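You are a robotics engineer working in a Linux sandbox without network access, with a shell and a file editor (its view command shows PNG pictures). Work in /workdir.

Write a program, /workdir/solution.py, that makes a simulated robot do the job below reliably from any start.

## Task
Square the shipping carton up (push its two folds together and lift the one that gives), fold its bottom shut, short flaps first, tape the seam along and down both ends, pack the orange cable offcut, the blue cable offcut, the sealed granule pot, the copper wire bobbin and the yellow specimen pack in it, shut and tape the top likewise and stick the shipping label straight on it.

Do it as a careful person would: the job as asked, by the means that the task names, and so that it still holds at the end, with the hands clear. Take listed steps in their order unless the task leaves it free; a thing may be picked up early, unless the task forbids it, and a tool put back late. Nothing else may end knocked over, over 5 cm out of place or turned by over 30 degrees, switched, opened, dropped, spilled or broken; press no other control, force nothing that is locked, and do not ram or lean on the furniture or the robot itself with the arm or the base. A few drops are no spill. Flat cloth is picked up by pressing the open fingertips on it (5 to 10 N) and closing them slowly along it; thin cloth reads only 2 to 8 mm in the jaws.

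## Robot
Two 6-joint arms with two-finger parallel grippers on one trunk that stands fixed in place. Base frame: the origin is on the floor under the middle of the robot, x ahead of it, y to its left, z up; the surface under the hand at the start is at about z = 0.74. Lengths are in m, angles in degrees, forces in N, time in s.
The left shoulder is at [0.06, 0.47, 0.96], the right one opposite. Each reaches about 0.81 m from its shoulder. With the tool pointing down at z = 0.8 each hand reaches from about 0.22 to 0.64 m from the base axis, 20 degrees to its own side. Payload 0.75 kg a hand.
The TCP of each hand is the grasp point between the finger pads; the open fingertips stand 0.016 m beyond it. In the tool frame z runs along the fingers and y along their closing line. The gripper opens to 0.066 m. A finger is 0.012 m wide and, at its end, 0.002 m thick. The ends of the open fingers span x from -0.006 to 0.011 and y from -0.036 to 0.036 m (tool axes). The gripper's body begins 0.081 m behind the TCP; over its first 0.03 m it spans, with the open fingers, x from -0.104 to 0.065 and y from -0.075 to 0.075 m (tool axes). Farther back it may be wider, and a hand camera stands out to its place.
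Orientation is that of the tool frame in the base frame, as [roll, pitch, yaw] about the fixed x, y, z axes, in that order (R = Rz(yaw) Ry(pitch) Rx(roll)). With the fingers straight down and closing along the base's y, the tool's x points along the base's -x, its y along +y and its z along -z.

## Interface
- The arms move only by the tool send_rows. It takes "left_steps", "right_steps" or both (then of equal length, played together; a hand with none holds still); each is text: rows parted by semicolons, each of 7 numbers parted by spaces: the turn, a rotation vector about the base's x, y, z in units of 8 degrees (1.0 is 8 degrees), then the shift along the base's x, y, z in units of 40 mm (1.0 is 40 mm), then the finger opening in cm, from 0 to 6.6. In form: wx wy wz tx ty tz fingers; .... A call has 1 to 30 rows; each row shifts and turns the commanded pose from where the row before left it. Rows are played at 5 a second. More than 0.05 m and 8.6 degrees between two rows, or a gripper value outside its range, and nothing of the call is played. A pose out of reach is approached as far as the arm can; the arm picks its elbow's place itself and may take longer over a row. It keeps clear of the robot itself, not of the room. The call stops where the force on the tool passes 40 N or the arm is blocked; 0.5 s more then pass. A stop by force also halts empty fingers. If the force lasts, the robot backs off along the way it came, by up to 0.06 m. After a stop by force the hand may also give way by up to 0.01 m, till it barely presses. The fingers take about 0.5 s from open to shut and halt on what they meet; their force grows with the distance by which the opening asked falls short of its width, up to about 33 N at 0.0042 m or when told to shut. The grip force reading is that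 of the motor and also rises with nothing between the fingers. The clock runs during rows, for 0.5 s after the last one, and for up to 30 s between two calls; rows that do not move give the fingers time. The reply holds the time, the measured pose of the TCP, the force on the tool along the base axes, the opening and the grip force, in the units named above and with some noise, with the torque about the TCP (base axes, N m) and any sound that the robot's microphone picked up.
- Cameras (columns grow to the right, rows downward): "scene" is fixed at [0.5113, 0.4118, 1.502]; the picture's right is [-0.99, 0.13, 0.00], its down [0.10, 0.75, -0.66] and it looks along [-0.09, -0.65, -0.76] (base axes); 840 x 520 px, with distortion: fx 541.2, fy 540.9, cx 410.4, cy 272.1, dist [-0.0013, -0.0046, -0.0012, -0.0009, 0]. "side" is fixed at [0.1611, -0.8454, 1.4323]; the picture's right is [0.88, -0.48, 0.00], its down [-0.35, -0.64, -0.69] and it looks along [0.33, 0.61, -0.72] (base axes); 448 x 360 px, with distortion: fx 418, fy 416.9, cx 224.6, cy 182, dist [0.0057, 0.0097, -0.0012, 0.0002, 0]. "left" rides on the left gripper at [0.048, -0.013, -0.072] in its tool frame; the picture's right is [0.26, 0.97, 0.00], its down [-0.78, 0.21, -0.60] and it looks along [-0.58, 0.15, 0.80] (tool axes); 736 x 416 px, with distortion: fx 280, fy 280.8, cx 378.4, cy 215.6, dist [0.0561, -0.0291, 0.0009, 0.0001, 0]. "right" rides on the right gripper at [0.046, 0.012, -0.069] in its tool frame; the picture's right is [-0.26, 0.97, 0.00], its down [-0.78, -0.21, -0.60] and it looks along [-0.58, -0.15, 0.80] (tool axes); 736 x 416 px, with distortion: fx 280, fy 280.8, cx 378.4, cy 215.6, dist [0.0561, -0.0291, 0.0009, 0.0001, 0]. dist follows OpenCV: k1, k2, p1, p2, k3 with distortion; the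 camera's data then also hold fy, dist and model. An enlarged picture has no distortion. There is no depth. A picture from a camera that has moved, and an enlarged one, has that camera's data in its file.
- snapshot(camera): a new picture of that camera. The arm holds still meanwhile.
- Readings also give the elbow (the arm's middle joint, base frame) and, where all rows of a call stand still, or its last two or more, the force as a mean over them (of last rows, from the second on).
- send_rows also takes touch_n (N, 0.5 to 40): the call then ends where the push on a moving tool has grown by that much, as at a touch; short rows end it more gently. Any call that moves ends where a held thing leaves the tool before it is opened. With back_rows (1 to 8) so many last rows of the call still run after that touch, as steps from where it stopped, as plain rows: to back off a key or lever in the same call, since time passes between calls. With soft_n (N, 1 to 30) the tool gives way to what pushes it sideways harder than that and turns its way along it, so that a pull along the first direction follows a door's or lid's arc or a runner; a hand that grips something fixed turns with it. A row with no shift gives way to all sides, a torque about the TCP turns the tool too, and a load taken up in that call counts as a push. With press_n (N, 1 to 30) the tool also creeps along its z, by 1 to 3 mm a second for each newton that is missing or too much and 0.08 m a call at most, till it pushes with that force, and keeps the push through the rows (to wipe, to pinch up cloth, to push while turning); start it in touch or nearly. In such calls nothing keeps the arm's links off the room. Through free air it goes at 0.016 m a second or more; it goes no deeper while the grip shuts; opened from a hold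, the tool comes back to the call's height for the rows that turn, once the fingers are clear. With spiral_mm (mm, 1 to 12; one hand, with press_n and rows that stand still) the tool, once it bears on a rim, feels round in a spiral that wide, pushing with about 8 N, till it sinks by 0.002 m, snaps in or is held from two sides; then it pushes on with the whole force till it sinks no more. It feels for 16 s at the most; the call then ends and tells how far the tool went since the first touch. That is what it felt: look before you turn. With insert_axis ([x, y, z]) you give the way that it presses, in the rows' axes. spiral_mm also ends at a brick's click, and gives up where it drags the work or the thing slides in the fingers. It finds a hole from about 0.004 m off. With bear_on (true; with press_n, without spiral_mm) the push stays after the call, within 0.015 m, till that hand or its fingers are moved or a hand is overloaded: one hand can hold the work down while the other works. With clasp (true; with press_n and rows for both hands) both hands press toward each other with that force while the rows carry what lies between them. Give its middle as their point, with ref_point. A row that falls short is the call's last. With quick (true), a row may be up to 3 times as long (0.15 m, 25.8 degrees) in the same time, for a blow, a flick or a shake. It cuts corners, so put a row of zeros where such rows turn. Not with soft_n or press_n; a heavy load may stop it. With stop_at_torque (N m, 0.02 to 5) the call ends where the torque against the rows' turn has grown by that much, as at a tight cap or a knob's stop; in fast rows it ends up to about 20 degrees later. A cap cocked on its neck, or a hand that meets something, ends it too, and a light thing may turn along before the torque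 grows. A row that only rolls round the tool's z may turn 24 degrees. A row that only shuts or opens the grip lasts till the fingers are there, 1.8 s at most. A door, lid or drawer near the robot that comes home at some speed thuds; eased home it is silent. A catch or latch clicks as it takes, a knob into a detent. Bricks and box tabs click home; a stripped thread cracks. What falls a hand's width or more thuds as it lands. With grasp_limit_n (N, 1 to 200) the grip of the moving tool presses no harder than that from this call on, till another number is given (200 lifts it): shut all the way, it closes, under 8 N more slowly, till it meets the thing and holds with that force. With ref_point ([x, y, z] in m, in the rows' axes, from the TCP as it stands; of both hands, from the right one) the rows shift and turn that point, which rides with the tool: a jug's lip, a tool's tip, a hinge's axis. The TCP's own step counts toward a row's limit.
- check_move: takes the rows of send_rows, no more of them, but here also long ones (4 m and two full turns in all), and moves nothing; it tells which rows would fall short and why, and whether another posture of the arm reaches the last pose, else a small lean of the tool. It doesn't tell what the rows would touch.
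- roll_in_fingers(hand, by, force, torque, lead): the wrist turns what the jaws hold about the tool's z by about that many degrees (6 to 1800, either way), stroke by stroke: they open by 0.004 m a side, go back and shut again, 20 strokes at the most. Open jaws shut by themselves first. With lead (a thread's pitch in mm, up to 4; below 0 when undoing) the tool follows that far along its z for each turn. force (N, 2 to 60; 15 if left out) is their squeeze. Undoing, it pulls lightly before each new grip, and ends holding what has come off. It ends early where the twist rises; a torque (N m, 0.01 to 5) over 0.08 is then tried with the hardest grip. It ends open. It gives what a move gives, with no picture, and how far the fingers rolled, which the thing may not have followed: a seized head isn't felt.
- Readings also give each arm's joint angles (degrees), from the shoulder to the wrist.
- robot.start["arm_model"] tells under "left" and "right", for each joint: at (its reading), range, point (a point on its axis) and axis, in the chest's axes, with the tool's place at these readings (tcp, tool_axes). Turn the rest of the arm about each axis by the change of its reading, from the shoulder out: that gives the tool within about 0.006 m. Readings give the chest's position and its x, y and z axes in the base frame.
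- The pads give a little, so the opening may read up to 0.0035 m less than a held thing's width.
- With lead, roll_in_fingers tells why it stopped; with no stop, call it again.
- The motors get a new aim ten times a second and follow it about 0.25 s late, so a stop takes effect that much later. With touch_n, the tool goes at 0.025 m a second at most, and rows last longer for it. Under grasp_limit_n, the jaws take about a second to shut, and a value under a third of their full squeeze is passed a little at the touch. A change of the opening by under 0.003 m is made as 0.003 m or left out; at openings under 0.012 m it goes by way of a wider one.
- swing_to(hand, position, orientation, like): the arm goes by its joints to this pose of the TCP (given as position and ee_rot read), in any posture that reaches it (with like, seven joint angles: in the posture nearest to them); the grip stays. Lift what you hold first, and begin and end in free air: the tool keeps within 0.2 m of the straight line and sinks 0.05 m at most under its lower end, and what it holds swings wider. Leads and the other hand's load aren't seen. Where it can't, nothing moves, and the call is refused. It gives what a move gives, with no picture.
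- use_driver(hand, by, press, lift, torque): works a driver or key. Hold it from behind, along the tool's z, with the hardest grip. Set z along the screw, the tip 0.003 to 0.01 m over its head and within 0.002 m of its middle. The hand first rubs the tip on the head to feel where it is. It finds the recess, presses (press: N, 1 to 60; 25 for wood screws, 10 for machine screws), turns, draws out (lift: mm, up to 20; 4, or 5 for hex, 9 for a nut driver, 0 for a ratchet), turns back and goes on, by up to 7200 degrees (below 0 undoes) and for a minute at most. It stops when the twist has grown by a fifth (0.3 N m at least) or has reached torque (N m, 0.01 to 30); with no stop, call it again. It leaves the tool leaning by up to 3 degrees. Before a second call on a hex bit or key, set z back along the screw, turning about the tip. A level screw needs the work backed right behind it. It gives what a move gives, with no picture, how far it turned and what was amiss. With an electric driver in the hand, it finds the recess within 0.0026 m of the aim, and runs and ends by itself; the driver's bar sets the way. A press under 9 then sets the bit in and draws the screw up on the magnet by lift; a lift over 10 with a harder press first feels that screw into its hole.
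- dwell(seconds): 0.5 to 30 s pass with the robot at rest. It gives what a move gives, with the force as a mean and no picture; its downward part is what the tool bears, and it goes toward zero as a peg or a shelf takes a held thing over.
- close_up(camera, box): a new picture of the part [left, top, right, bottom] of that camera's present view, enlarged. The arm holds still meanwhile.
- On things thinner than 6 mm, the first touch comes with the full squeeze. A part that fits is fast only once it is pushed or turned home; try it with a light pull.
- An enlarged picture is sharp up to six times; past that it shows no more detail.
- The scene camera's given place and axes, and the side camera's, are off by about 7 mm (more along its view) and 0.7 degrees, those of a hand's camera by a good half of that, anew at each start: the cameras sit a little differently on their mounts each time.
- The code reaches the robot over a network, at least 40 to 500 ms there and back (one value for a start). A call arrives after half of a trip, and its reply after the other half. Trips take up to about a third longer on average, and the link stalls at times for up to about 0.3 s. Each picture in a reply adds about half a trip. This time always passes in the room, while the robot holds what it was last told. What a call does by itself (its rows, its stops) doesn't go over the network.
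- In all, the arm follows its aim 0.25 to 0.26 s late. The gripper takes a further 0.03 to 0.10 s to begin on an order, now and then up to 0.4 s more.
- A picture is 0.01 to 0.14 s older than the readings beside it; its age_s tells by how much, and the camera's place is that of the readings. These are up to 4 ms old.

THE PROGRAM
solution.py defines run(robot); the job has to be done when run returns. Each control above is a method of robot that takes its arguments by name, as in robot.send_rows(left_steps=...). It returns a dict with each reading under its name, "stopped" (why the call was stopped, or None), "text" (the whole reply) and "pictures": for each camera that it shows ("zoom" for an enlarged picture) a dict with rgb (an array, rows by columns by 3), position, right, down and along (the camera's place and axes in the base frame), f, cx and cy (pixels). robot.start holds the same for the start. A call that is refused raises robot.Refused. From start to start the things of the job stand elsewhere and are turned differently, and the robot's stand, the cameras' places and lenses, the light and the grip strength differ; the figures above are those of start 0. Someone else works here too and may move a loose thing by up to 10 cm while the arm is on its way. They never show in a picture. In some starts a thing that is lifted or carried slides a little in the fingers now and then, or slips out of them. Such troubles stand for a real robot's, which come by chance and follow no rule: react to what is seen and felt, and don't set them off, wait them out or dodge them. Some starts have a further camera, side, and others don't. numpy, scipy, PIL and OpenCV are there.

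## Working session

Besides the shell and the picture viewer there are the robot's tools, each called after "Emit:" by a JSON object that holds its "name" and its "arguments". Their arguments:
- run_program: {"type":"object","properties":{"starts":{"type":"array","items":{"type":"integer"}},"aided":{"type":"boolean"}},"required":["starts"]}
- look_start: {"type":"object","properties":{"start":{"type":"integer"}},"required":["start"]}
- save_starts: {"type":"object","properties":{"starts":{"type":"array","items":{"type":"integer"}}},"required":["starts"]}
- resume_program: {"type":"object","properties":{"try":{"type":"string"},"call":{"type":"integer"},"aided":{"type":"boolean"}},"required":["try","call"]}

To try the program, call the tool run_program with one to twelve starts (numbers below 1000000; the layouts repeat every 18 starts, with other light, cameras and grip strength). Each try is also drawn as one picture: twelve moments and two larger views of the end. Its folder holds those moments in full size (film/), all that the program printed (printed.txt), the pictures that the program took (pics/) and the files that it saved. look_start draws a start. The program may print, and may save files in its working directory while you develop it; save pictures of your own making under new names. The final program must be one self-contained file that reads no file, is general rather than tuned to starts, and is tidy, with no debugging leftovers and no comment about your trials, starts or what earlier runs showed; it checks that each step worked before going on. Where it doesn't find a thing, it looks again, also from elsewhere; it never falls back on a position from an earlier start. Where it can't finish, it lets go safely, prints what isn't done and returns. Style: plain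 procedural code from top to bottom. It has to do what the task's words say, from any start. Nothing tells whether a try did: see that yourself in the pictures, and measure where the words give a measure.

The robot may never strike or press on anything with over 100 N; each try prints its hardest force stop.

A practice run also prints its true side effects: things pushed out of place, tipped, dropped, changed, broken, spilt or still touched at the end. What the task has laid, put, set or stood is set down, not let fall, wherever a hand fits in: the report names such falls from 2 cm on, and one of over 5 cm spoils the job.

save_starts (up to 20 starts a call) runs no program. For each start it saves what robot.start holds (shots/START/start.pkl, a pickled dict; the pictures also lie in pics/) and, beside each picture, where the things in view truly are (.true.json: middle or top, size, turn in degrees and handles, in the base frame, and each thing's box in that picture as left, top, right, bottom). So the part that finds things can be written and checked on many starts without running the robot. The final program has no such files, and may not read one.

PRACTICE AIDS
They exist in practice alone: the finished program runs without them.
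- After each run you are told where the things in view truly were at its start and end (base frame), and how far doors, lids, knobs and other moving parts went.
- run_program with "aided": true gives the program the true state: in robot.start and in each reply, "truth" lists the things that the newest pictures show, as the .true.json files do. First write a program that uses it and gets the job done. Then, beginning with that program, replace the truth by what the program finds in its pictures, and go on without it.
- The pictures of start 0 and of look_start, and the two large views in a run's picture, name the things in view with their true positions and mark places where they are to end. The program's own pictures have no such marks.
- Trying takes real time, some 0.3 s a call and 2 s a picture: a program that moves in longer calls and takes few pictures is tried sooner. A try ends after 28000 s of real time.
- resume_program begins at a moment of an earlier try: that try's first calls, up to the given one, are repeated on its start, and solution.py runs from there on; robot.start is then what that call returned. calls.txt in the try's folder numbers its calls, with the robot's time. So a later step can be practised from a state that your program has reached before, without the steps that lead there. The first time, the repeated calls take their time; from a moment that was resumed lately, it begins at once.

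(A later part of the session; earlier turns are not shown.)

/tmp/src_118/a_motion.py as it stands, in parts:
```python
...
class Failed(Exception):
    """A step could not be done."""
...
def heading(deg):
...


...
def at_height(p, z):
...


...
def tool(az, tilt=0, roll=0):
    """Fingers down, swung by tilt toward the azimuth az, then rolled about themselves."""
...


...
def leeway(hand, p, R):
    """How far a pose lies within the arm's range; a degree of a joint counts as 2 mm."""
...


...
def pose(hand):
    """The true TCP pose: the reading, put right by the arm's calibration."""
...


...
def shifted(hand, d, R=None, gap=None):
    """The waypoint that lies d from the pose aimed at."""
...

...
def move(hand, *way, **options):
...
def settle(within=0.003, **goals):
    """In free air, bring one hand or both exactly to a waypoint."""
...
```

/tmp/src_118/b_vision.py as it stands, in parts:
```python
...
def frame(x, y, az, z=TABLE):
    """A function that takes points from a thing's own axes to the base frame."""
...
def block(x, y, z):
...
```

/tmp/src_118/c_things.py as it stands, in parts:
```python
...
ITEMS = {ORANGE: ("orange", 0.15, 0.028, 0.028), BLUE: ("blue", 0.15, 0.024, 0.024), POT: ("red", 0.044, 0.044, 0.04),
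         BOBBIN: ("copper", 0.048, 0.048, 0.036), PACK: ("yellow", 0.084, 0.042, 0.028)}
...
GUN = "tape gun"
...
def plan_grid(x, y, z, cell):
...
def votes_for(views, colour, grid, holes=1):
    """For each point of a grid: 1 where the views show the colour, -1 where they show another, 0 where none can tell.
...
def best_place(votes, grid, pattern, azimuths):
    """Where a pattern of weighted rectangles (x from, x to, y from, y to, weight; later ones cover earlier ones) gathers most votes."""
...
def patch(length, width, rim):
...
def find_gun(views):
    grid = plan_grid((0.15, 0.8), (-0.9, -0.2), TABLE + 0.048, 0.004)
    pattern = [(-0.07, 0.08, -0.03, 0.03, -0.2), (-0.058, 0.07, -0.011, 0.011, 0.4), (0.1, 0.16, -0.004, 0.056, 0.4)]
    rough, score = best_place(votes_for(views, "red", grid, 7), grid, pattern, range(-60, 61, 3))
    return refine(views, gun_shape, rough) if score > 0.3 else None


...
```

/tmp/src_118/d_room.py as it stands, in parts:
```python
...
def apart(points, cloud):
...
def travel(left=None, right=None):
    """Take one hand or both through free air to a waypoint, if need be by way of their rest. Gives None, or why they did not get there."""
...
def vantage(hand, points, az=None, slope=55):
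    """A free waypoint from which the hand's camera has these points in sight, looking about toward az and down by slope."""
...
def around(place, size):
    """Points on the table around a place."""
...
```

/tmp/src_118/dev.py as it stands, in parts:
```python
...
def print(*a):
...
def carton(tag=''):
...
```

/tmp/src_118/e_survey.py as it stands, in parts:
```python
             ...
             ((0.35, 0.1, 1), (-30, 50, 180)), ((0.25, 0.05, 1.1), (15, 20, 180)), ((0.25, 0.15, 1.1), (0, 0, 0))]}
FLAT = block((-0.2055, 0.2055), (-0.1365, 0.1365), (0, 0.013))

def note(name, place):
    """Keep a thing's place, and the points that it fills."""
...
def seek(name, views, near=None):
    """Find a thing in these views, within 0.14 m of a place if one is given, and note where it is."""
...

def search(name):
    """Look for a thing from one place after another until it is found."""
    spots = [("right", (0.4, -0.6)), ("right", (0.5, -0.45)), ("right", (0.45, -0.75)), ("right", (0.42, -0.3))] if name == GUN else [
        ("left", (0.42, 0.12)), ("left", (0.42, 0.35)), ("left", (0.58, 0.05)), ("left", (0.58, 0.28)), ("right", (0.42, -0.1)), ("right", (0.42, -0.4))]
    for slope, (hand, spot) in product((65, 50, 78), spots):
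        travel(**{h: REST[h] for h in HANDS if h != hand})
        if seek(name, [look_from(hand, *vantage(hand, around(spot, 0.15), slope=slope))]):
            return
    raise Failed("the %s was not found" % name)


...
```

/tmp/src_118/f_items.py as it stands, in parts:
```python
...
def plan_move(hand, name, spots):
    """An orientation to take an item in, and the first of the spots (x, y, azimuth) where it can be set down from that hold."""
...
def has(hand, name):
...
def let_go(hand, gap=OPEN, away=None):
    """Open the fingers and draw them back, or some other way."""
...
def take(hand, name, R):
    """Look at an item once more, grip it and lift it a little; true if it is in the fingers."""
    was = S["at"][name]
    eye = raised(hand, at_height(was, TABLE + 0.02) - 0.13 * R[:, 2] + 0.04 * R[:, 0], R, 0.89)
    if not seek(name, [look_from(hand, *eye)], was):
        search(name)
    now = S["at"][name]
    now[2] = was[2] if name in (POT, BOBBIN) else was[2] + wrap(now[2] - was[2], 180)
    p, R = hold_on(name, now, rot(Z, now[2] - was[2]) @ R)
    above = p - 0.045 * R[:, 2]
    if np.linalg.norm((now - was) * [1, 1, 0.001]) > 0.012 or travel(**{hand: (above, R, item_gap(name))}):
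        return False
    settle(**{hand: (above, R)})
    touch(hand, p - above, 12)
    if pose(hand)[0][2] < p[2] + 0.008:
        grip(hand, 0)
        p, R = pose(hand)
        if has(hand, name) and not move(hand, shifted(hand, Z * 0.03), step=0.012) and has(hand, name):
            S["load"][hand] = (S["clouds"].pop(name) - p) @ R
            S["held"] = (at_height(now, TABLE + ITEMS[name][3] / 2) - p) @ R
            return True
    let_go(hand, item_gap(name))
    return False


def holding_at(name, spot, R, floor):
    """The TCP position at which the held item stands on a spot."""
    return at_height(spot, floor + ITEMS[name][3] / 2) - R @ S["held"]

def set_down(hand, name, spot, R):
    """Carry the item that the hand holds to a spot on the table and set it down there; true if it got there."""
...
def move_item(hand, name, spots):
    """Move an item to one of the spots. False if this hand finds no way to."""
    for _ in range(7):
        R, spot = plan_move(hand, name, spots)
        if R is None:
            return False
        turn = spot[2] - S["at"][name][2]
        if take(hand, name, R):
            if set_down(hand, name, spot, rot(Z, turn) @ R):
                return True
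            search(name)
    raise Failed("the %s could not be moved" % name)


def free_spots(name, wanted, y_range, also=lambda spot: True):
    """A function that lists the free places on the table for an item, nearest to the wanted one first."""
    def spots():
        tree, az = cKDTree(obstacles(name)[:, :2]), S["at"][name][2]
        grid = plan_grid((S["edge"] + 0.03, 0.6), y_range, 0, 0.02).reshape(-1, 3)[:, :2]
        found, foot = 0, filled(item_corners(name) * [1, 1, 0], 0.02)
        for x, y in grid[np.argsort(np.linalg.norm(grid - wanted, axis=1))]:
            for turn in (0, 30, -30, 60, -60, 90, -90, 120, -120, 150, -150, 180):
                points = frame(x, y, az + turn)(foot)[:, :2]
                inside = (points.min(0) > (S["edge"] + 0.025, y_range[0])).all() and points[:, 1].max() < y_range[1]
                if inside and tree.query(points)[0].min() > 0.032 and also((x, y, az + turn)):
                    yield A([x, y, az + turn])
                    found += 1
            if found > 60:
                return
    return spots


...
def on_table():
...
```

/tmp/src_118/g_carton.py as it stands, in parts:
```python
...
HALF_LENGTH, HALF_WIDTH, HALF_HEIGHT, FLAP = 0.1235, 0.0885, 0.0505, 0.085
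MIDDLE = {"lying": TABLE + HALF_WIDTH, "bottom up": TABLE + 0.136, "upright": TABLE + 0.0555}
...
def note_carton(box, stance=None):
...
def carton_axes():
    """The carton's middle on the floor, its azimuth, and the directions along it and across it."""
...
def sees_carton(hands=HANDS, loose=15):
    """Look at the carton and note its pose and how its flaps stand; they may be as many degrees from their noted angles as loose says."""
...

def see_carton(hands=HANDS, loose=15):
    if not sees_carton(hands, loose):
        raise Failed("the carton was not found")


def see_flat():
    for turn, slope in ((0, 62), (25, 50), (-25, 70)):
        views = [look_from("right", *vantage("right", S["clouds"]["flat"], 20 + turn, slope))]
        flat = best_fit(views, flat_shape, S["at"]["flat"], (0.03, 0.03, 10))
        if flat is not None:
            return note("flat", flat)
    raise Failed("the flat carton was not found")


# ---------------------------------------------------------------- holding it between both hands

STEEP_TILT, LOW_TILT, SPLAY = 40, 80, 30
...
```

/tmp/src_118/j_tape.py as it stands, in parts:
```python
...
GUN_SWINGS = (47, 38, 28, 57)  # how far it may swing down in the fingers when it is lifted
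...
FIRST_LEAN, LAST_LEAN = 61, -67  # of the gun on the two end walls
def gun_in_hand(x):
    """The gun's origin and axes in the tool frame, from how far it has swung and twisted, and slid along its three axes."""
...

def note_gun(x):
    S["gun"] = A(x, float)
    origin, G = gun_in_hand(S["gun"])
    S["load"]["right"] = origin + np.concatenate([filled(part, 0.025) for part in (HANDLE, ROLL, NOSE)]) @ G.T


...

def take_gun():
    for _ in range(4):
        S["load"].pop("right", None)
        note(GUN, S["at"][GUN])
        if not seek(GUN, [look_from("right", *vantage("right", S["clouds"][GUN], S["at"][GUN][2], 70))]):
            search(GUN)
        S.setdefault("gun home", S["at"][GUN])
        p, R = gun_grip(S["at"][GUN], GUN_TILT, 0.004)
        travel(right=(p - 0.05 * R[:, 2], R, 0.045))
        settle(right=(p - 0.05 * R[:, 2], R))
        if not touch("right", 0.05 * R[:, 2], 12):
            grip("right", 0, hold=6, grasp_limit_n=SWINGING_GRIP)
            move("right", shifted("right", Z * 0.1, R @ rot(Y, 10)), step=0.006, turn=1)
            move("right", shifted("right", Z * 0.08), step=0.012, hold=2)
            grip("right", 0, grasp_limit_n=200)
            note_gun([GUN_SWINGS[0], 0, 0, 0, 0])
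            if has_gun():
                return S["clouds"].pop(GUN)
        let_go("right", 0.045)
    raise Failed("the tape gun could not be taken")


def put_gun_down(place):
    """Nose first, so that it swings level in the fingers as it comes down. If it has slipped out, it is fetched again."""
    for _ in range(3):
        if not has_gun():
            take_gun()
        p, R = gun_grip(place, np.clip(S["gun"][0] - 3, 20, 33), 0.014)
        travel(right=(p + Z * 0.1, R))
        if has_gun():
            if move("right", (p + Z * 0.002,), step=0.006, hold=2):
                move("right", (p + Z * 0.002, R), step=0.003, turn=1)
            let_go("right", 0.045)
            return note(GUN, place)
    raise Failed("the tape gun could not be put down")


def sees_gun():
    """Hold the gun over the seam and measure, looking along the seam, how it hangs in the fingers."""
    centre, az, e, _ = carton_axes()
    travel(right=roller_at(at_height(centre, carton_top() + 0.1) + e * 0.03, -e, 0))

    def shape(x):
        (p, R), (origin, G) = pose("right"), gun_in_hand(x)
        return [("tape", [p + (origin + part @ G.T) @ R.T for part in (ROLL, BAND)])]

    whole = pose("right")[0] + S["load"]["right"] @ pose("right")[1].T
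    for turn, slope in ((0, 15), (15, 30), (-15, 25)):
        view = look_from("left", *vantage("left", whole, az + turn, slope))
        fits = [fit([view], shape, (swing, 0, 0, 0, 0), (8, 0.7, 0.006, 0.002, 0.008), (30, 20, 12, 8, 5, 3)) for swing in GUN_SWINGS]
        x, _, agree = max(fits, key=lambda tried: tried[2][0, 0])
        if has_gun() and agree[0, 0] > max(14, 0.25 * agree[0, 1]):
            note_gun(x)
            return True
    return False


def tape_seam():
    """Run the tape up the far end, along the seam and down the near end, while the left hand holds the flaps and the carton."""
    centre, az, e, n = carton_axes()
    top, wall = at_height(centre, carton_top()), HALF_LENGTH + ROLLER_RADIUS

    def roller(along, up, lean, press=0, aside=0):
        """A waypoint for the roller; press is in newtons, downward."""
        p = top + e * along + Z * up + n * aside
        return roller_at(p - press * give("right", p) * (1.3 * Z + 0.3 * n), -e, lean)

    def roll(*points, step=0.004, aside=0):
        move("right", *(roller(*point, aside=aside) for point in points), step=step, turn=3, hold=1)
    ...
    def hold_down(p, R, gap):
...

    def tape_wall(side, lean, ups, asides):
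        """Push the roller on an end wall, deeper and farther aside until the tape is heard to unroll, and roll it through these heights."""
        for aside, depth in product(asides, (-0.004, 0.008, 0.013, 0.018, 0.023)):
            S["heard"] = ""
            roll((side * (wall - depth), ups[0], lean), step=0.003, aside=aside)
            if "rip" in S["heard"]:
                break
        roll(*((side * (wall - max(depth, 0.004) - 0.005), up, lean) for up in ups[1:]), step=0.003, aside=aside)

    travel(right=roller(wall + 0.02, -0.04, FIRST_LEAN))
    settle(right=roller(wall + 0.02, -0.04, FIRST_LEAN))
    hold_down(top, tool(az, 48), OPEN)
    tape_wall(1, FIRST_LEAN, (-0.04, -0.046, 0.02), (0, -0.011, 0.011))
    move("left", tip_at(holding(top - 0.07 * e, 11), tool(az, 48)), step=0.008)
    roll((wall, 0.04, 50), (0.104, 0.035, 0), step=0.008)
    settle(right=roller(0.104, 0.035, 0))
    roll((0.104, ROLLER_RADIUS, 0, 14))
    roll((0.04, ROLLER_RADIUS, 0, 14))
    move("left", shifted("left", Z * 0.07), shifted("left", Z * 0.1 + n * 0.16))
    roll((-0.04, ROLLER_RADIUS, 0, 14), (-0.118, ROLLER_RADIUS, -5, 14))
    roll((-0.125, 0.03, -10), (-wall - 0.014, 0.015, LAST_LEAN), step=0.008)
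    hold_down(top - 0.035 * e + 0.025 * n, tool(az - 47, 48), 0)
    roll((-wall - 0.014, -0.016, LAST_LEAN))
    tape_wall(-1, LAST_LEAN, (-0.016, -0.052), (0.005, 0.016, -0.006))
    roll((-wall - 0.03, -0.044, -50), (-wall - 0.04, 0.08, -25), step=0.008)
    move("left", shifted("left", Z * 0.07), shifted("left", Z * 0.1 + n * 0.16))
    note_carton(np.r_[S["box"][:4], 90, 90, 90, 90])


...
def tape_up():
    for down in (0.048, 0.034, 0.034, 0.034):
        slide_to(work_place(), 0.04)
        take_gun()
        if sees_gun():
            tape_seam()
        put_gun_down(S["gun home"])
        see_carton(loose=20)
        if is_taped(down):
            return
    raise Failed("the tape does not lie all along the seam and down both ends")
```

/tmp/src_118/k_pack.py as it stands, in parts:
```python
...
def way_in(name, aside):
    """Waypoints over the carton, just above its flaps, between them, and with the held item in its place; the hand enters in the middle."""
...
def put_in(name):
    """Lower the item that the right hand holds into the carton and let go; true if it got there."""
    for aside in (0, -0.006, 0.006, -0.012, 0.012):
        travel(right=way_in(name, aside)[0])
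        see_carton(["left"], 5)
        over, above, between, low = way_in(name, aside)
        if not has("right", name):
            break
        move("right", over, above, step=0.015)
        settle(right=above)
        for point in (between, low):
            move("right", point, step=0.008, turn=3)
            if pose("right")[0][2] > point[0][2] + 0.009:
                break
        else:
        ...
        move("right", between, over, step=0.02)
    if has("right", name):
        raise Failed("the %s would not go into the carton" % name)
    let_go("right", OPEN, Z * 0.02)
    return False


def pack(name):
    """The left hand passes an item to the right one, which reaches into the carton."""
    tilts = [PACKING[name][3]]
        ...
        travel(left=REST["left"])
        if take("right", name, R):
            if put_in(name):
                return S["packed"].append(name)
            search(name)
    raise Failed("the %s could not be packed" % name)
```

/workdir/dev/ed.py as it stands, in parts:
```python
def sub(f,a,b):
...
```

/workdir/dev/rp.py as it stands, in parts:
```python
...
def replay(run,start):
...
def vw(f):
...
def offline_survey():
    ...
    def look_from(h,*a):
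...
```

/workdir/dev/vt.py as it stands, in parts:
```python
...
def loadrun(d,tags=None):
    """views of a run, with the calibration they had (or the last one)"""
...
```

```bash
cd /workdir; for f in runs/*/log.txt; do n=$(grep -c "left the tool\|leaves the\|slipped\|no longer\|thud" $f); [ "$n" != 0 ] && { echo "== $f"; grep -h -B1 -A3 "left the tool\|leaves the\|slipped\|no longer\|thud" $f | cut -c1-190 | head -8; }; done 2>/dev/null | tail -150
```

```text
== runs/015_start14/log.txt
   TXT left hand out of reach, approached as far as the arm can: row 5 (row 5: the arm is stretched; short by 0.01 m and 0.0 degrees)
   TXT heard: thud
   TXT left hand out of reach, approached as far as the arm can: row 1 (row 1: the arm is stretched; short by 0.021 m and 0.0 degrees)
   TXT left hand out of reach, approached as far as the arm can: row 1 (row 1: the arm is stretched; short by 0.027 m and 0.0 degrees)
   TXT left hand out of reach, approached as far as the arm can: row 1 (row 1: the arm is stretched; short by 0.018 m and 0.0 degrees)
== runs/039_start14/log.txt
    ~ thud
  STOP stopped in row 11 (left hand): F passed its limit at 40 N (the readings are from after the stop); the commanded pose is now the measured one
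== runs/080_start2/log.txt
  [109] take left orange cab False tilt 9 gap 43.9
  STOP stopped in row 3 (left hand): the held thing left the tool; the commanded pose is now the 
  [125] take left orange cab False tilt 9 gap 43.6
  [137] take left orange cab True tilt 9 gap 31.0
  set left 524 290 66 True
== runs/089_start16/log.txt
  [429] take right yellow spe True tilt 15 gap 41.9
  STOP 430 travel ['put_in:1619'] stopped in row 5 (right hand): the held thing left the tool; the commanded pose is now the
  STOP 431 travel ['see_carton:1107'] left: row 15 (row 15: the arm would meet the other arm; short by 0.01 m and 3.0 degrees)
  STOP 432 travel ['see_carton:1107'] left: row 1 (row 1: the arm would meet the other arm; short by 0.014 m and 4.0 degrees)
  BOX 433 upright 388 -250 -93 0 2 -1 -1 1 agree 0.10
== runs/089_start7/log.txt
MARK survey call 29 t= 71.7
  STOP 42 take ['move_item:967'] stopped in row 3 (left hand): the held thing left the tool; the commanded pose is now the 
  [44] take left orange cab False tilt 0 gap 43.9
  [53] take left orange cab True tilt 0 gap 27.5
  set left 412 286 0 True
== runs/098_start70/log.txt
resumed 093_start70 0.0006 longs
  STOP 8 grip ['take_gun:1495'] stopped in row 2 (right hand): the held thing left the tool; the commanded pose is now the
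  GUN 15 47 0 0 0 -3 33/62 grip 33.1
  cmd 127 -40 61 | est 138 2 -43 F 18 6 -6 | true 136 4 -46 phi 59 a 48 tw 0 box 368 -166 -48
   gun {'centre': [0.555, -0.378, 0.91], 'size': [0.307, 0.125, 0.058], 'yaw': 129.0, 'tilt': 92, 'foot_top_z': [0.778, 1.041], 'handles': [[0.6, -0.435, 0.972]]}
== runs/107_start105/log.txt
MARK longs call 172 t= 388.1
  STOP 182 ['take_gun:1520', 'tape_up:1633'] stopped in row 5 (right hand): the held thing left the tool; the commanded pose is now the
  GUN 200 49 0 1 0 -6 41/61 grip 28.5
    ~ 226 snap
  BOX 234 bottom up 381 -169 -47 0 87 87 93 91 267/303
== runs/115_start100/log.txt
   T 15 stopped in row 4 (left hand): the force on the tool passed its limit at 53 N (the readings are from after the stop); the commanded pose is now the measured one C(337 -175 806) yaw-85
  STOP 16 ['open_flat:2103', 'square_up:2111'] stopped in row 11 (right hand): the held thing left the tool; the commanded pose is now th
   T 17 stopped in row 11 (right hand): the held thing left the tool; the commanded pose is now the measured one C(340 -226 812) yaw-85 W=2
OPEN False
MARK opened call 18 t= 169.5
== runs/117_start193/log.txt
    ~ 193 snap
    ~ 196 thud
  STOP 196 ['travel:777', 'put_gun_down:1579'] stopped in row 14 (right hand): the held thing left the tool; the commanded pose is now th
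FAILED pics 235 the tape gun was not found
```

```bash
cd /workdir && grep -h "  GUN " runs/09*/log.txt runs/1*/log.txt | awk '{print $3,$4,$5,$6,$7,$8,$10}' | sort -n | awk '{printf "%s | ", $0} END {print NR}' | cut -c1-5000
```

```text
30 0 0 0 -1 19/57 32.4 | 35 0 -2 0 -2 18/58 32.4 | 42 0 0 0 -1 18/59 32.6 | 42 0 0 0 0 17/59 32.8 | 43 0 0 0 1 22/29 32.2 | 44 0 -5 0 0 23/61 32.9 | 46 0 -1 0 -1 37/67 32.7 | 46 0 -2 0 1 45/79 23.2 | 46 0 -3 0 -4 33/57 28.7 | 46 0 -3 0 0 34/58 31.3 | 46 0 0 0 1 36/58 23.1 | 46 0 2 0 -3 29/61 32.8 | 47 0 -1 0 -1 35/58 32.7 | 47 0 -1 0 -2 45/80 31.7 | 47 0 -1 0 -5 29/63 31.3 | 47 0 -1 0 -5 30/55 32.9 | 47 0 -1 0 0 48/78 32.0 | 47 0 -2 0 -2 37/53 22.2 | 47 0 -2 0 -3 32/64 32.8 | 47 0 -2 0 -5 40/67 28.5 | 47 0 -2 0 -5 42/82 30.7 | 47 0 -2 0 -5 48/79 24.4 | 47 0 -2 0 -6 43/72 26.7 | 47 0 -2 0 -6 46/81 27.1 | 47 0 -3 0 -2 31/53 32.3 | 47 0 -3 0 -3 34/56 31.9 | 47 0 -3 0 -3 41/81 32.8 | 47 0 -3 0 -5 37/64 23.1 | 47 0 -3 0 -6 40/66 27.0 | 47 0 -3 0 2 47/79 23.6 | 47 0 -4 0 -1 50/75 21.6 | 47 0 -4 0 -4 36/60 32.6 | 47 0 -4 0 -5 37/73 32.1 | 47 0 -5 0 -3 39/86 32.4 | 47 0 -5 0 0 42/67 23.7 | 47 0 -5 0 2 27/63 32.7 | 47 0 -7 1 -4 40/83 28.9 | 47 0 0 0 -3 28/59 33.1 | 47 0 0 0 -3 33/62 33.1 | 47 0 0 0 -4 31/61 31.0 | 47 0 0 0 -4 33/58 31.1 | 47 0 0 0 -5 27/61 24.2 | 47 0 0 0 -7 26/57 32.9 | 47 0 0 0 -7 31/58 25.7 | 47 0 0 0 -9 26/58 32.8 | 47 0 1 0 -2 37/71 33.1 | 47 0 1 0 -2 43/80 32.7 | 47 0 1 0 -3 33/58 32.2 | 47 0 1 0 -5 34/59 26.7 | 48 0 -1 0 -1 30/62 32.6 | 48 0 -1 0 -4 34/71 30.9 | 48 0 -1 0 -4 36/57 32.9 | 48 0 -2 0 -2 24/57 32.8 | 48 0 -2 0 -3 38/57 32.3 | 48 0 -2 0 -3 38/83 33.0 | 48 0 -2 0 -4 46/75 22.9 | 48 0 -2 0 -6 38/83 25.9 | 48 0 -2 0 -6 39/67 20.5 | 48 0 -3 0 -2 36/60 32.6 | 48 0 -3 0 -4 49/69 32.6 | 48 0 -3 0 -5 35/58 31.7 | 48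 0 -3 0 -7 39/57 20.6 | 48 0 -4 0 -1 49/79 27.9 | 48 0 -4 0 -6 31/54 23.2 | 48 0 -5 0 -5 45/84 32.3 | 48 0 -5 0 0 27/71 32.5 | 48 0 -8 1 -9 50/83 32.8 | 48 0 0 0 -4 38/55 28.5 | 48 0 1 0 -3 30/52 26.7 | 48 0 2 0 -5 29/62 32.9 | 48 0 2 0 -6 39/76 32.9 | 49 0 -1 0 -5 33/57 20.5 | 49 0 -2 0 -4 45/76 29.0 | 49 0 -5 0 -2 52/84 32.3 | 49 0 -8 1 -6 34/69 28.7 | 49 0 1 0 -6 41/61 28.5 | 50 0 -1 0 -1 33/61 22.2 | 50 0 -1 0 -2 35/58 32.3 | 50 0 -2 0 -2 46/75 32.6 | 50 0 -4 0 -2 35/61 27.8 | 50 0 -4 0 -3 36/67 32.6 | 50 0 -4 0 2 36/72 32.9 | 50 0 -9 0 -2 48/73 27.4 | 50 0 0 0 -2 43/73 32.4 | 52 0 -4 0 0 38/61 27.4 | 56 0 -8 1 6 52/86 32.3 | 63 0 -2 0 8 35/77 26.2 | 65 0 3 0 14 40/61 27.0 | 88
```

```bash
cd /workdir && python3 - <<'E'
import cv2,numpy as np,glob
hits=[]
for f in glob.glob('runs/0[5-9]*/pics/*_right.png')+glob.glob('runs/1[0-1]*/pics/*_right.png'):
    if '/118_' in f or '/108_' in f or '/117_' in f: continue
    im=cv2.imread(f,cv2.IMREAD_REDUCED_COLOR_4).astype(int)
    r=(im[...,2]>1.9*im[...,1])&(im[...,2]>60)&(im[...,0]>0.6*im[...,1])
    if r[-25:].mean()>0.03 and r[35:60].mean()>0.04: hits.append(f)
hits.sort(); print(len(hits),hits[::max(1,len(hits)//12)])
fs=hits[::max(1,len(hits)//12)][:12]
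ims=[cv2.resize(cv2.imread(f),(552,312)) for f in fs]
for im,f in zip(ims,fs): cv2.putText(im,f[5:],(5,20),0,0.6,(0,255,0),2)
ims+=[ims[0]*0]*(12-len(ims))
cv2.imwrite('/tmp/a.png',np.vstack([np.hstack(ims[i:i+3]) for i in range(0,12,3)]))
E
```

```text
6 ['runs/101_start64/pics/095_right.png', 'runs/104_start64/pics/099_right.png', 'runs/104_start64/pics/102_right.png', 'runs/105_start64/pics/096_right.png', 'runs/105_start64/pics/099_right.png', 'runs/105_start64/pics/109_right.png']
```

View /tmp/a.png

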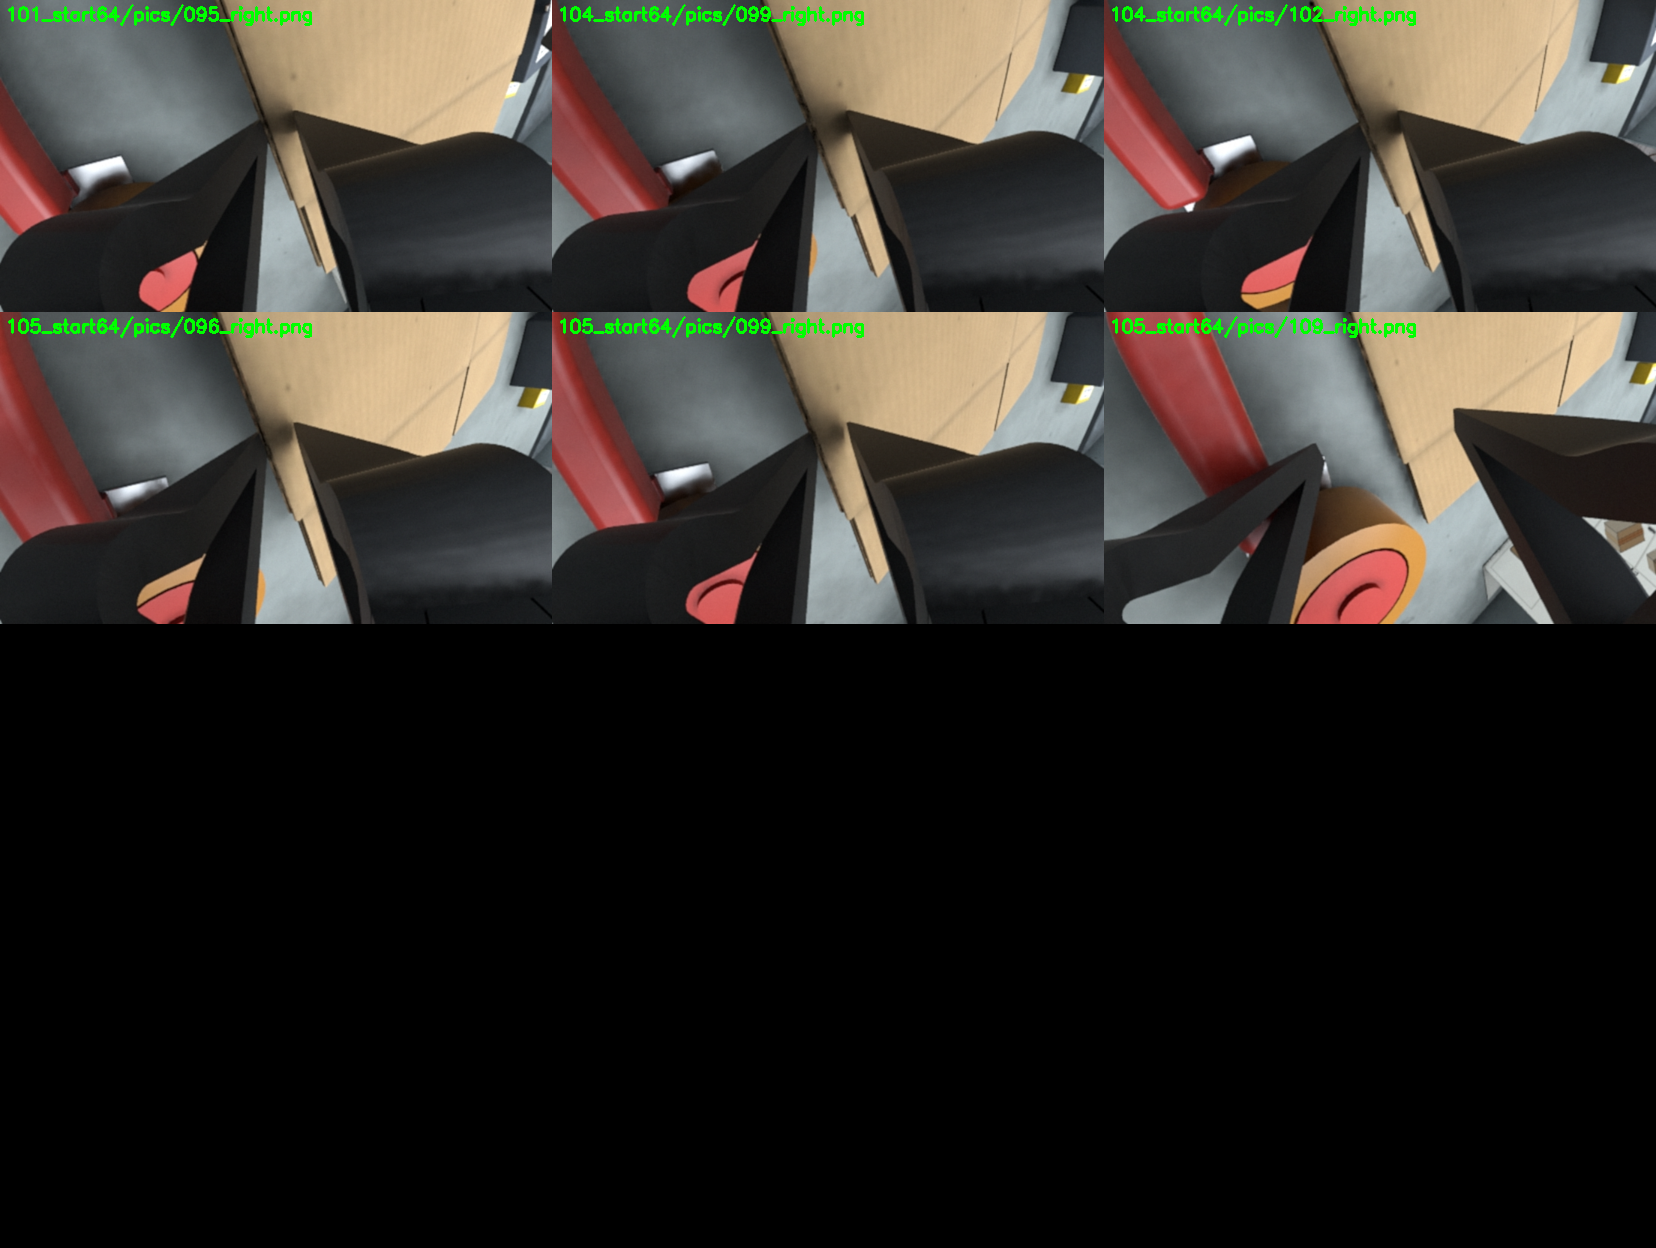

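```bash
cd /workdir && for f in runs/1[01]*/trace.txt runs/09*/trace.txt; do grep "tape_wall" $f | awk -v f=$f '{split($3,a,"<"); k=a[2] a[3]; if(k!=p){if(n>3)print f,p,n; n=0}; p=k; n++} END{if(n>3)print f,p,n}'; done | head -20; grep -h "STOP.*tape_seam" runs/1*/log.txt | cut -c1-170 | head
python - <<'E'
exec(open('dev/ed.py').read())
# search: a version that tells
sub('e_survey.py','''def search(name):
    """Look for a thing from one place after another until it is found."""
    spots = [("right", (0.4, -0.6)), ("right", (0.5, -0.45)), ("right", (0.45, -0.75)), ("right", (0.42, -0.3))] if name == GUN else [
        ("left", (0.42, 0.12)), ("left", (0.42, 0.35)), ("left", (0.58, 0.05)), ("left", (0.58, 0.28)), ("right", (0.42, -0.1)), ("right", (0.42, -0.4))]
    for slope, (hand, spot) in product((65, 50, 78), spots):
        travel(**{h: REST[h] for h in HANDS if h != hand})
        if seek(name, [look_from(hand, *vantage(hand, around(spot, 0.15), slope=slope))]):
            return
    raise Failed("the %s was not found" % name)
''','''def finds(name):
    """Look for a thing from one place after another until it is found."""
    for slope, (hand, x, y) in product((65, 50, 78), GUN_SPOTS if name == GUN else ITEM_SPOTS):
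        travel(**{h: REST[h] for h in HANDS if h != hand})
        if seek(name, [look_from(hand, *vantage(hand, around((x, y), 0.15), slope=slope))]):
            return True
    return False


def search(name):
    if not finds(name):
        raise Failed("the %s was not found" % name)
''')
sub('e_survey.py','''FLAT = block(''','''GUN_SPOTS = [("right", 0.4, -0.6), ("right", 0.5, -0.45), ("right", 0.45, -0.75), ("right", 0.42, -0.3), ("right", 0.35, -0.05)]
ITEM_SPOTS = [("left", 0.42, 0.12), ("left", 0.42, 0.35), ("left", 0.58, 0.05), ("left", 0.58, 0.28), ("right", 0.42, -0.1), ("right", 0.42, -0.4)]
FLAT = block(''')
sub('c_things.py','grid = plan_grid((0.15, 0.8), (-0.9, -0.2), TABLE + 0.048, 0.004)','grid = plan_grid((0.15, 0.8), (-0.9, 0.1), TABLE + 0.048, 0.004)')
sub('c_things.py','grid, pattern, range(-60, 61, 3))','grid, pattern, range(-180, 180, 3))')
# crowded items
sub('f_items.py','''        if R is None:
            return False
        turn = spot[2]''','''        if R is None and make_room(hand, name):
            continue
        if R is None:
            return False
        turn = spot[2]''')
sub('f_items.py','''def free_spots(''','''def make_room(hand, name):
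    """Move away an item that lies on or against the named one. False if there is none that this hand can move."""
    for other in on_table():
        spots = free_spots(other, S["at"][other][:2], (-0.1, S["side"] - 0.03))
        if other != name and apart(S["clouds"][other], S["clouds"][name]) < 0.015 and plan_move(hand, other, spots)[0] is not None:
            return move_item(hand, other, spots)
    return False


def free_spots(''')
# wide search for the carton
sub('g_carton.py','''def see_carton(hands=HANDS, loose=15):
    if not sees_carton(hands, loose):
        raise Failed("the carton was not found")
''','''def see_carton(hands=HANDS, loose=15):
    """If the carton is not near its noted place, it is sought all over the table."""
    if sees_carton(hands, loose):
        return
    views, grid = [], plan_grid((0.1, 0.75), (-0.7, 0.45), MIDDLE[S["stance"]], 0.006)
    for h in hands:
        travel(**{h: REST[h]})
    for h in hands:
        views += [look_from(h, (0.24, SHOULDER[h][1] * k, 1.16), tool(0)) for k in (0.1, 0.6)]
    rough, _ = best_place(votes_for(views, "card", grid), grid, patch(2 * HALF_LENGTH, 2 * HALF_WIDTH, 0.05), range(-150, 30, 6))
    for az in (rough[2], S["box"][2], S["box"][2] - 35, S["box"][2] + 35):
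        note_carton(np.r_[rough[:2], az, S["box"][3:]])
        if sees_carton(hands, loose):
            return
    raise Failed("the carton was not found")
''')
# the gun
sub('j_tape.py','''def take_gun():
    for _ in range(4):
        S["load"].pop("right", None)
        note(GUN, S["at"][GUN])
        if not seek(GUN, [look_from("right", *vantage("right", S["clouds"][GUN], S["at"][GUN][2], 70))]):
            search(GUN)
''','''def see_lying_gun(expected):
    S["load"].pop("right", None)
    note(GUN, expected)
    if not seek(GUN, [look_from("right", *vantage("right", S["clouds"][GUN], np.clip(expected[2], -45, 45), 70))]):
        search(GUN)


def take_gun():
    for _ in range(4):
        see_lying_gun(S["at"][GUN])
''')
sub('j_tape.py','''If it has slipped out, it is fetched again."""
    for _ in range(3):''','''If it has slipped or slid, it is taken anew."""
    for _ in range(4):''')
sub('j_tape.py','''            return note(GUN, place)
''','''            see_lying_gun(place)
            if np.linalg.norm((S["at"][GUN] - place) * [1, 1, 0.0015]) < 0.035:
                return
''')
sub('j_tape.py','''how it hangs in the fingers."""''','''how it hangs in the fingers. False if it has slid too far."""''')
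sub('j_tape.py','''        fits = [fit([view], shape, (swing, 0, 0, 0, 0), (8, 0.7, 0.006, 0.002, 0.008), (30, 20, 12, 8, 5, 3)) for swing in GUN_SWINGS]''',
'''        fits = [fit([view], shape, (swing, 0, slid, 0, 0), (8, 0.7, 0.006, 0.002, 0.008), (30, 20, 12, 8, 5, 3))
                for slid, swing in product((0, -0.03, -0.06), GUN_SWINGS)]''')
sub('j_tape.py','''            note_gun(x)
            return True''','''            note_gun(x)
            return x[2] > -0.02''')
sub('j_tape.py','''    def tape_wall(side, lean, ups, asides):
        """Push the roller on an end wall, deeper and farther aside until the tape is heard to unroll, and roll it through these heights."""
        for aside, depth in product(asides, (-0.004, 0.008, 0.013, 0.018, 0.023)):
            S["heard"] = ""
            roll((side * (wall - depth), ups[0], lean), step=0.003, aside=aside)
            if "rip" in S["heard"]:
                break
        roll(*((side * (wall - max(depth, 0.004) - 0.005), up, lean) for up in ups[1:]), step=0.003, aside=aside)

    travel(right=roller(wall + 0.02, -0.04, FIRST_LEAN))
    settle(right=roller(wall + 0.02, -0.04, FIRST_LEAN))
    hold_down(top, tool(az, 48), OPEN)
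    tape_wall(1, FIRST_LEAN, (-0.04, -0.046, 0.02), (0, -0.011, 0.011))
''','''    def let_up():
        move("left", shifted("left", Z * 0.07), shifted("left", Z * 0.1 + n * 0.16))

    def back_off():
        roll((wall + 0.06, -0.02, FIRST_LEAN), (wall + 0.06, 0.12, FIRST_LEAN), step=0.012, aside=-0.05)

    def tape_wall(side, lean, ups, asides):
        """Push the roller on an end wall, deeper and farther aside until the tape is heard to unroll, and roll it through these heights."""
        S["heard"] = ""
        for aside, depth in product(asides, (-0.004, 0.008, 0.013, 0.018, 0.023)):
            roll((side * (wall - depth), ups[0], lean), step=0.003, aside=aside)
            if "rip" in S["heard"]:
                break
        roll(*((side * (wall - max(depth, 0.004) - 0.005), up, lean) for up in ups[1:]), step=0.003, aside=aside)
        return "rip" in S["heard"]

    travel(right=roller(wall + 0.02, -0.04, FIRST_LEAN))
    if S["reply"]["stopped"]:
        return back_off()
    settle(right=roller(wall + 0.02, -0.04, FIRST_LEAN))
    hold_down(top, tool(az, 48), OPEN)
    if not tape_wall(1, FIRST_LEAN, (-0.04, -0.046, 0.02), (0, -0.011, 0.011)):
        back_off()
        return let_up()
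''')
s=open('src/j_tape.py').read()
s=s.replace('''
    move("left", shifted("left", Z * 0.07), shifted("left", Z * 0.1 + n * 0.16))
''','''
    let_up()
''')
s=s.replace('''and down the near end, while the left hand holds the flaps and the carton."""''','''and down the near end, while the left hand holds the flaps and the carton.

    If the gun meets something on its way there, or the tape does not take, both hands back off."""''')
s=s.replace('for down in (0.048, 0.034, 0.034, 0.034):','for down in (0.048, 0.034, 0.034, 0.034, 0.034):')
open('src/j_tape.py','w').write(s)
# packing
sub('k_pack.py','''        see_carton(["left"], 5)
        over, above, between, low = way_in(name, aside)
        if not has("right", name):
            break
''','''        if not has("right", name):
            break
        see_carton(["left"], 5)
        over, above, between, low = way_in(name, aside)
''')
sub('k_pack.py','''    if has("right", name):
        raise Failed("the %s would not go into the carton" % name)
    let_go("right", OPEN, Z * 0.02)
    return False
''','''    return False


def fell_in(name):
    """Look for an item that has slipped out of the fingers, on the table and then in the carton; true if it lies in there."""
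    centre, az, _, _ = carton_axes()
    floor = frame(*S["box"][:3])(plan_grid((-0.11, 0.11), (-0.075, 0.075), 0.03, 0.003))
    let_go("right", OPEN, Z * 0.02)
    if finds(name) and apart([at_height(S["at"][name], TABLE + 0.03)], floor.reshape(-1, 3)) > 0.015:
        return False
    S["clouds"].pop(name, None)
    travel(left=REST["left"])
    for slope in (82, 70):
        if (votes_for([look_from("right", *vantage("right", around(centre, 0.09), az, slope))], ITEMS[name][0], floor) > 0).sum() > 20:
            return True
    raise Failed("the %s was not found" % name)
''')
sub('k_pack.py','''        if take("right", name, R):
            if put_in(name):
                return S["packed"].append(name)
            search(name)
''','''        if take("right", name, R):
            if put_in(name) or (not has("right", name) and fell_in(name)):
                return S["packed"].append(name)
            if "right" in S["load"]:
                set_down("right", name, S["at"][name], R)
''')
sub('k_pack.py','''which reaches into the carton."""''','''which reaches into the carton. One that will not go in is gripped anew."""''')
E
cat src/k_pack.py | sed -n 20,80p; sed -n '/^def tape_seam/,/^def shows_tape/p' src/j_tape.py
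```

```text
runs/107_start103/trace.txt tape_wall:1582tape_seam:1590 5
runs/107_start103/trace.txt tape_wall:1582tape_seam:1601 15
runs/107_start111/trace.txt tape_wall:1582tape_seam:1601 4
runs/109_start121/trace.txt tape_wall:1617tape_seam:1636 15
runs/109_start139/trace.txt tape_wall:1617tape_seam:1636 15
runs/109_start157/trace.txt tape_wall:1617tape_seam:1636 15
runs/099_start65/trace.txt tape_wall:1569tape_seam:1588 9
runs/099_start67/trace.txt tape_wall:1569tape_seam:1577 15
runs/099_start67/trace.txt tape_wall:1569tape_seam:1588 15
  STOP 618 ['roll:1604', 'tape_seam:1637'] right: row 1 (row 1: the arm would meet the other arm; short by 0.013 m and 4.0 degrees)
  STOP 550 ['hold_down:1611', 'tape_seam:1634'] left: row 17 (row 17: the arm would meet the other arm; short by 0.004 m and 0.0 degrees)
  STOP 586 ['roll:1604', 'tape_seam:1637'] right: row 3 (row 3: the arm would meet the other arm; short by 0.007 m and 2.0 degrees)
  STOP 639 ['hold_down:1611', 'tape_seam:1634'] left: row 19 (row 19: the arm would meet the other arm; short by 0.006 m and 0.0 degrees)
  STOP 675 ['roll:1604', 'tape_seam:1637'] right: row 1 (row 1: the arm would meet the other arm; short by 0.013 m and 4.0 degrees)


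def put_in(name):
    """Lower the item that the right hand holds into the carton and let go; true if it got there."""
    for aside in (0, -0.006, 0.006, -0.012, 0.012):
        travel(right=way_in(name, aside)[0])
        if not has("right", name):
            break
        see_carton(["left"], 5)
        over, above, between, low = way_in(name, aside)
        move("right", over, above, step=0.015)
        settle(right=above)
        for point in (between, low):
            move("right", point, step=0.008, turn=3)
            if pose("right")[0][2] > point[0][2] + 0.009:
                break
        else:
            touch("right", -Z * 0.015, 12)
            there = has("right", name)
            let_go("right", item_gap(name), Z * 0.045)
            move("right", above, over, step=0.02)
            return there
        move("right", between, over, step=0.02)
    return False


def fell_in(name):
    """Look for an item that has slipped out of the fingers, on the table and then in the carton; true if it lies in there."""
    centre, az, _, _ = carton_axes()
    floor = frame(*S["box"][:3])(plan_grid((-0.11, 0.11), (-0.075, 0.075), 0.03, 0.003))
    let_go("right", OPEN, Z * 0.02)
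    if finds(name) and apart([at_height(S["at"][name], TABLE + 0.03)], floor.reshape(-1, 3)) > 0.015:
        return False
    S["clouds"].pop(name, None)
    travel(left=REST["left"])
    for slope in (82, 70):
        if (votes_for([look_from("right", *vantage("right", around(centre, 0.09), az, slope))], ITEMS[name][0], floor) > 0).sum() > 20:
            return True
    raise Failed("the %s was not found" % name)


def pack(name):
    """The left hand passes an item to the right one, which reaches into the carton. One that will not go in is gripped anew."""
    tilts = [PACKING[name][3]]
    for _ in range(8):
        R = next(holds("right", name, S["at"][name], obstacles(name), tilts), None)
        if R is None:
            travel(right=REST["right"])
            hand_over(name, "left", "right", tilts)
            continue
        travel(left=REST["left"])
        if take("right", name, R):
            if put_in(name) or (not has("right", name) and fell_in(name)):
                return S["packed"].append(name)
            if "right" in S["load"]:
                set_down("right", name, S["at"][name], R)
    raise Failed("the %s could not be packed" % name)
def tape_seam():
    """Run the tape up the far end, along the seam and down the near end, while the left hand holds the flaps and the carton.

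    If the gun meets something on its way there, or the tape does not take, both hands back off."""
    centre, az, e, n = carton_axes()
    top, wall = at_height(centre, carton_top()), HALF_LENGTH + ROLLER_RADIUS

    def roller(along, up, lean, press=0, aside=0):
        """A waypoint for the roller; press is in newtons, downward."""
        p = top + e * along + Z * up + n * aside
        return roller_at(p - press * give("right", p) * (1.3 * Z + 0.3 * n), -e, lean)

    def roll(*points, step=0.004, aside=0):
        move("right", *(roller(*point, aside=aside) for point in points), step=step, turn=3, hold=1)

    def holding(p, press):
        return p - Z * (0.002 + press * give("left", p))

    def hold_down(p, R, gap):
        travel(left=tip_at(p + Z * 0.075, R, gap))
        move("left", tip_at(holding(p, 15), R), step=0.006, hold=1)

    def let_up():
        move("left", shifted("left", Z * 0.07), shifted("left", Z * 0.1 + n * 0.16))

    def back_off():
        roll((wall + 0.06, -0.02, FIRST_LEAN), (wall + 0.06, 0.12, FIRST_LEAN), step=0.012, aside=-0.05)

    def tape_wall(side, lean, ups, asides):
        """Push the roller on an end wall, deeper and farther aside until the tape is heard to unroll, and roll it through these heights."""
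        S["heard"] = ""
        for aside, depth in product(asides, (-0.004, 0.008, 0.013, 0.018, 0.023)):
            roll((side * (wall - depth), ups[0], lean), step=0.003, aside=aside)
            if "rip" in S["heard"]:
                break
        roll(*((side * (wall - max(depth, 0.004) - 0.005), up, lean) for up in ups[1:]), step=0.003, aside=aside)
        return "rip" in S["heard"]

    travel(right=roller(wall + 0.02, -0.04, FIRST_LEAN))
    if S["reply"]["stopped"]:
        return back_off()
    settle(right=roller(wall + 0.02, -0.04, FIRST_LEAN))
    hold_down(top, tool(az, 48), OPEN)
    if not tape_wall(1, FIRST_LEAN, (-0.04, -0.046, 0.02), (0, -0.011, 0.011)):
        back_off()
        return let_up()
    move("left", tip_at(holding(top - 0.07 * e, 11), tool(az, 48)), step=0.008)
    roll((wall, 0.04, 50), (0.104, 0.035, 0), step=0.008)
    settle(right=roller(0.104, 0.035, 0))
    roll((0.104, ROLLER_RADIUS, 0, 14))
    roll((0.04, ROLLER_RADIUS, 0, 14))
    let_up()
    roll((-0.04, ROLLER_RADIUS, 0, 14), (-0.118, ROLLER_RADIUS, -5, 14))
    roll((-0.125, 0.03, -10), (-wall - 0.014, 0.015, LAST_LEAN), step=0.008)
    hold_down(top - 0.035 * e + 0.025 * n, tool(az - 47, 48), 0)
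    roll((-wall - 0.014, -0.016, LAST_LEAN))
    tape_wall(-1, LAST_LEAN, (-0.016, -0.052), (0.005, 0.016, -0.006))
    roll((-wall - 0.03, -0.044, -50), (-wall - 0.04, 0.08, -25), step=0.008)
    let_up()
    note_carton(np.r_[S["box"][:4], 90, 90, 90, 90])


def shows_tape(hand, *lines):
```

```bash
cd /workdir && cat > /tmp/t3.py <<'E'
exec(open('/workdir/dev/vt.py').read())
import sys
for d in sys.argv[1:]:
    V=loadrun(d)
    for v in V:
        if v['tag']=='sees_gun' and v['camera']=='left' and 0.015<v['reply']['right_finger_gap']<0.027:
            S['reply']=v['reply']
            def shape(x):
                (p, R), (origin, G) = pose("right"), gun_in_hand(x)
                return [("tape", [p + (origin + part @ G.T) @ R.T for part in (ROLL, BAND)])]
            t=time.process_time(); out=[]
            for slid in (0,-0.03,-0.06):
                x,_,ag=max([fit([v], shape, (swing, 0, slid, 0, 0), (8, 0.7, 0.006, 0.002, 0.008), (30, 20, 12, 8, 5, 3)) for swing in GUN_SWINGS],key=lambda t:t[2][0,0])
                out.append('%3d %4d %3d %d/%d'%(x[0],x[2]*1e3,x[4]*1e3,*ag[0]))
            print(d,' | '.join(out),'%.1fs'%(time.process_time()-t))
        elif v['camera']=='right' and 'red tape gun' in v['truth'] and v['tag'] in('sees_carton','shows_tape') and v['given'][0][1]<-0.45 and v['given'][0][2]<1.05:
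            t=time.process_time(); r=find_gun([v]); T=v['truth']['red tape gun']
            print('     gun',None if r is None else np.round((r[:2]+0.1*heading(r[2])[:2]-A(T['centre'])[:2])*1e3),None if r is None else round(r[2]-T['yaw']),'%.1fs'%(time.process_time()-t))
E
for g in "117_start175 117_start149" "117_start138 117_start148" "117_start135 117_start140" "117_start142 107_start103" "107_start105 107_start111"; do python3 /tmp/t3.py $g > /tmp/o_$(echo $g | tr -d ' ').txt 2>&1 & done; wait; cat /tmp/o_1*.txt; nproc
```

```text
     gun [  3. -19.] 0 0.4s
117_start138  47   -5   0 42/67 |  48  -30  -1 25/67 |  48  -59   0 21/51 0.3s
     gun [  7. -17.] 0 0.4s
117_start138  46   -3   1 47/79 |  47  -30   0 34/81 |  48  -59  -1 23/66 0.3s
117_start148  46   -1  -1 35/58 |  45  -30   0 25/62 |  47  -59  -1 23/61 0.3s
117_start148  46    1  -1 43/80 |  47  -30  -3 33/80 |  49  -59  -5 22/65 0.3s
117_start175  47   -1  -2 38/57 |  48  -30  -3 26/64 |  46  -59   0 18/60 0.3s
117_start175  47   -2  -3 49/69 |  48  -29  -4 31/77 |  49  -59  -6 19/57 0.4s
117_start149  48   -3  -2 36/60 |  48  -30  -2 26/65 |  48  -59   0 19/63 0.3s
117_start149  47   -5  -4 45/84 |  47  -30  -3 31/77 |  48  -59  -3 23/68 0.3s
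2
```

```bash
cd /workdir && cat > /tmp/t4.py <<'E'
exec(open('/workdir/dev/rp.py').read())
np.set_printoptions(precision=3)
replay(118,221); offline_survey()
V=[vw(253),vw(255)]
for n in ITEMS: seek(n,V,S['at'][n])
note_carton([0.351,-0.153,-47,0,90,90,90,90],'bottom up')
print('apart',apart(S['clouds'][BLUE],S['clouds'][PACK]))
print(plan_move('left',PACK,free_spots(PACK,(0.38,0.3),(0.2,S['side']-0.03)))[1], plan_move('left',BLUE,free_spots(BLUE,S['at'][BLUE][:2],(-0.1,S['side']-0.03)))[1])
replay(118,230); offline_survey(); print(S['at'][GUN])
S['stance']='upright'
grid=plan_grid((0.1, 0.75), (-0.7, 0.45), MIDDLE[S["stance"]], 0.006)
for ids in ((639,640,642,643,645,646),(640,643),(559,560),(543,544)):
    print(ids,best_place(votes_for([vw(i) for i in ids], "card", grid), grid, patch(2 * HALF_LENGTH, 2 * HALF_WIDTH, 0.05), range(-150, 30, 6)))
for h in HANDS:
    for k in (0.1,0.6): print(h,k,leeway(h,A([0.24,SHOULDER[h][1]*k,1.16]),tool(0)))
E
python3 /tmp/t4.py
```

```text
apart 0.002219899775955538
None [  0.472   0.3   -49.215]
[ 0.375 -0.66  10.482]
(639, 640, 642, 643, 645, 646) (array([  0.286,   0.002, -90.   ]), np.float32(0.7639667))
(640, 643) (array([  0.28 ,   0.026, -90.   ]), np.float32(0.7388354))
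(559, 560) (array([  0.37 ,  -0.166, -48.   ]), np.float32(0.6856009))
(543, 544) (array([  0.37 ,  -0.172, -42.   ]), np.float32(0.45691323))
left 0.1 -0.011170821691255939
left 0.6 0.037696718234798594
right 0.1 -0.014138106674018104
right 0.6 0.030793375851331007
```

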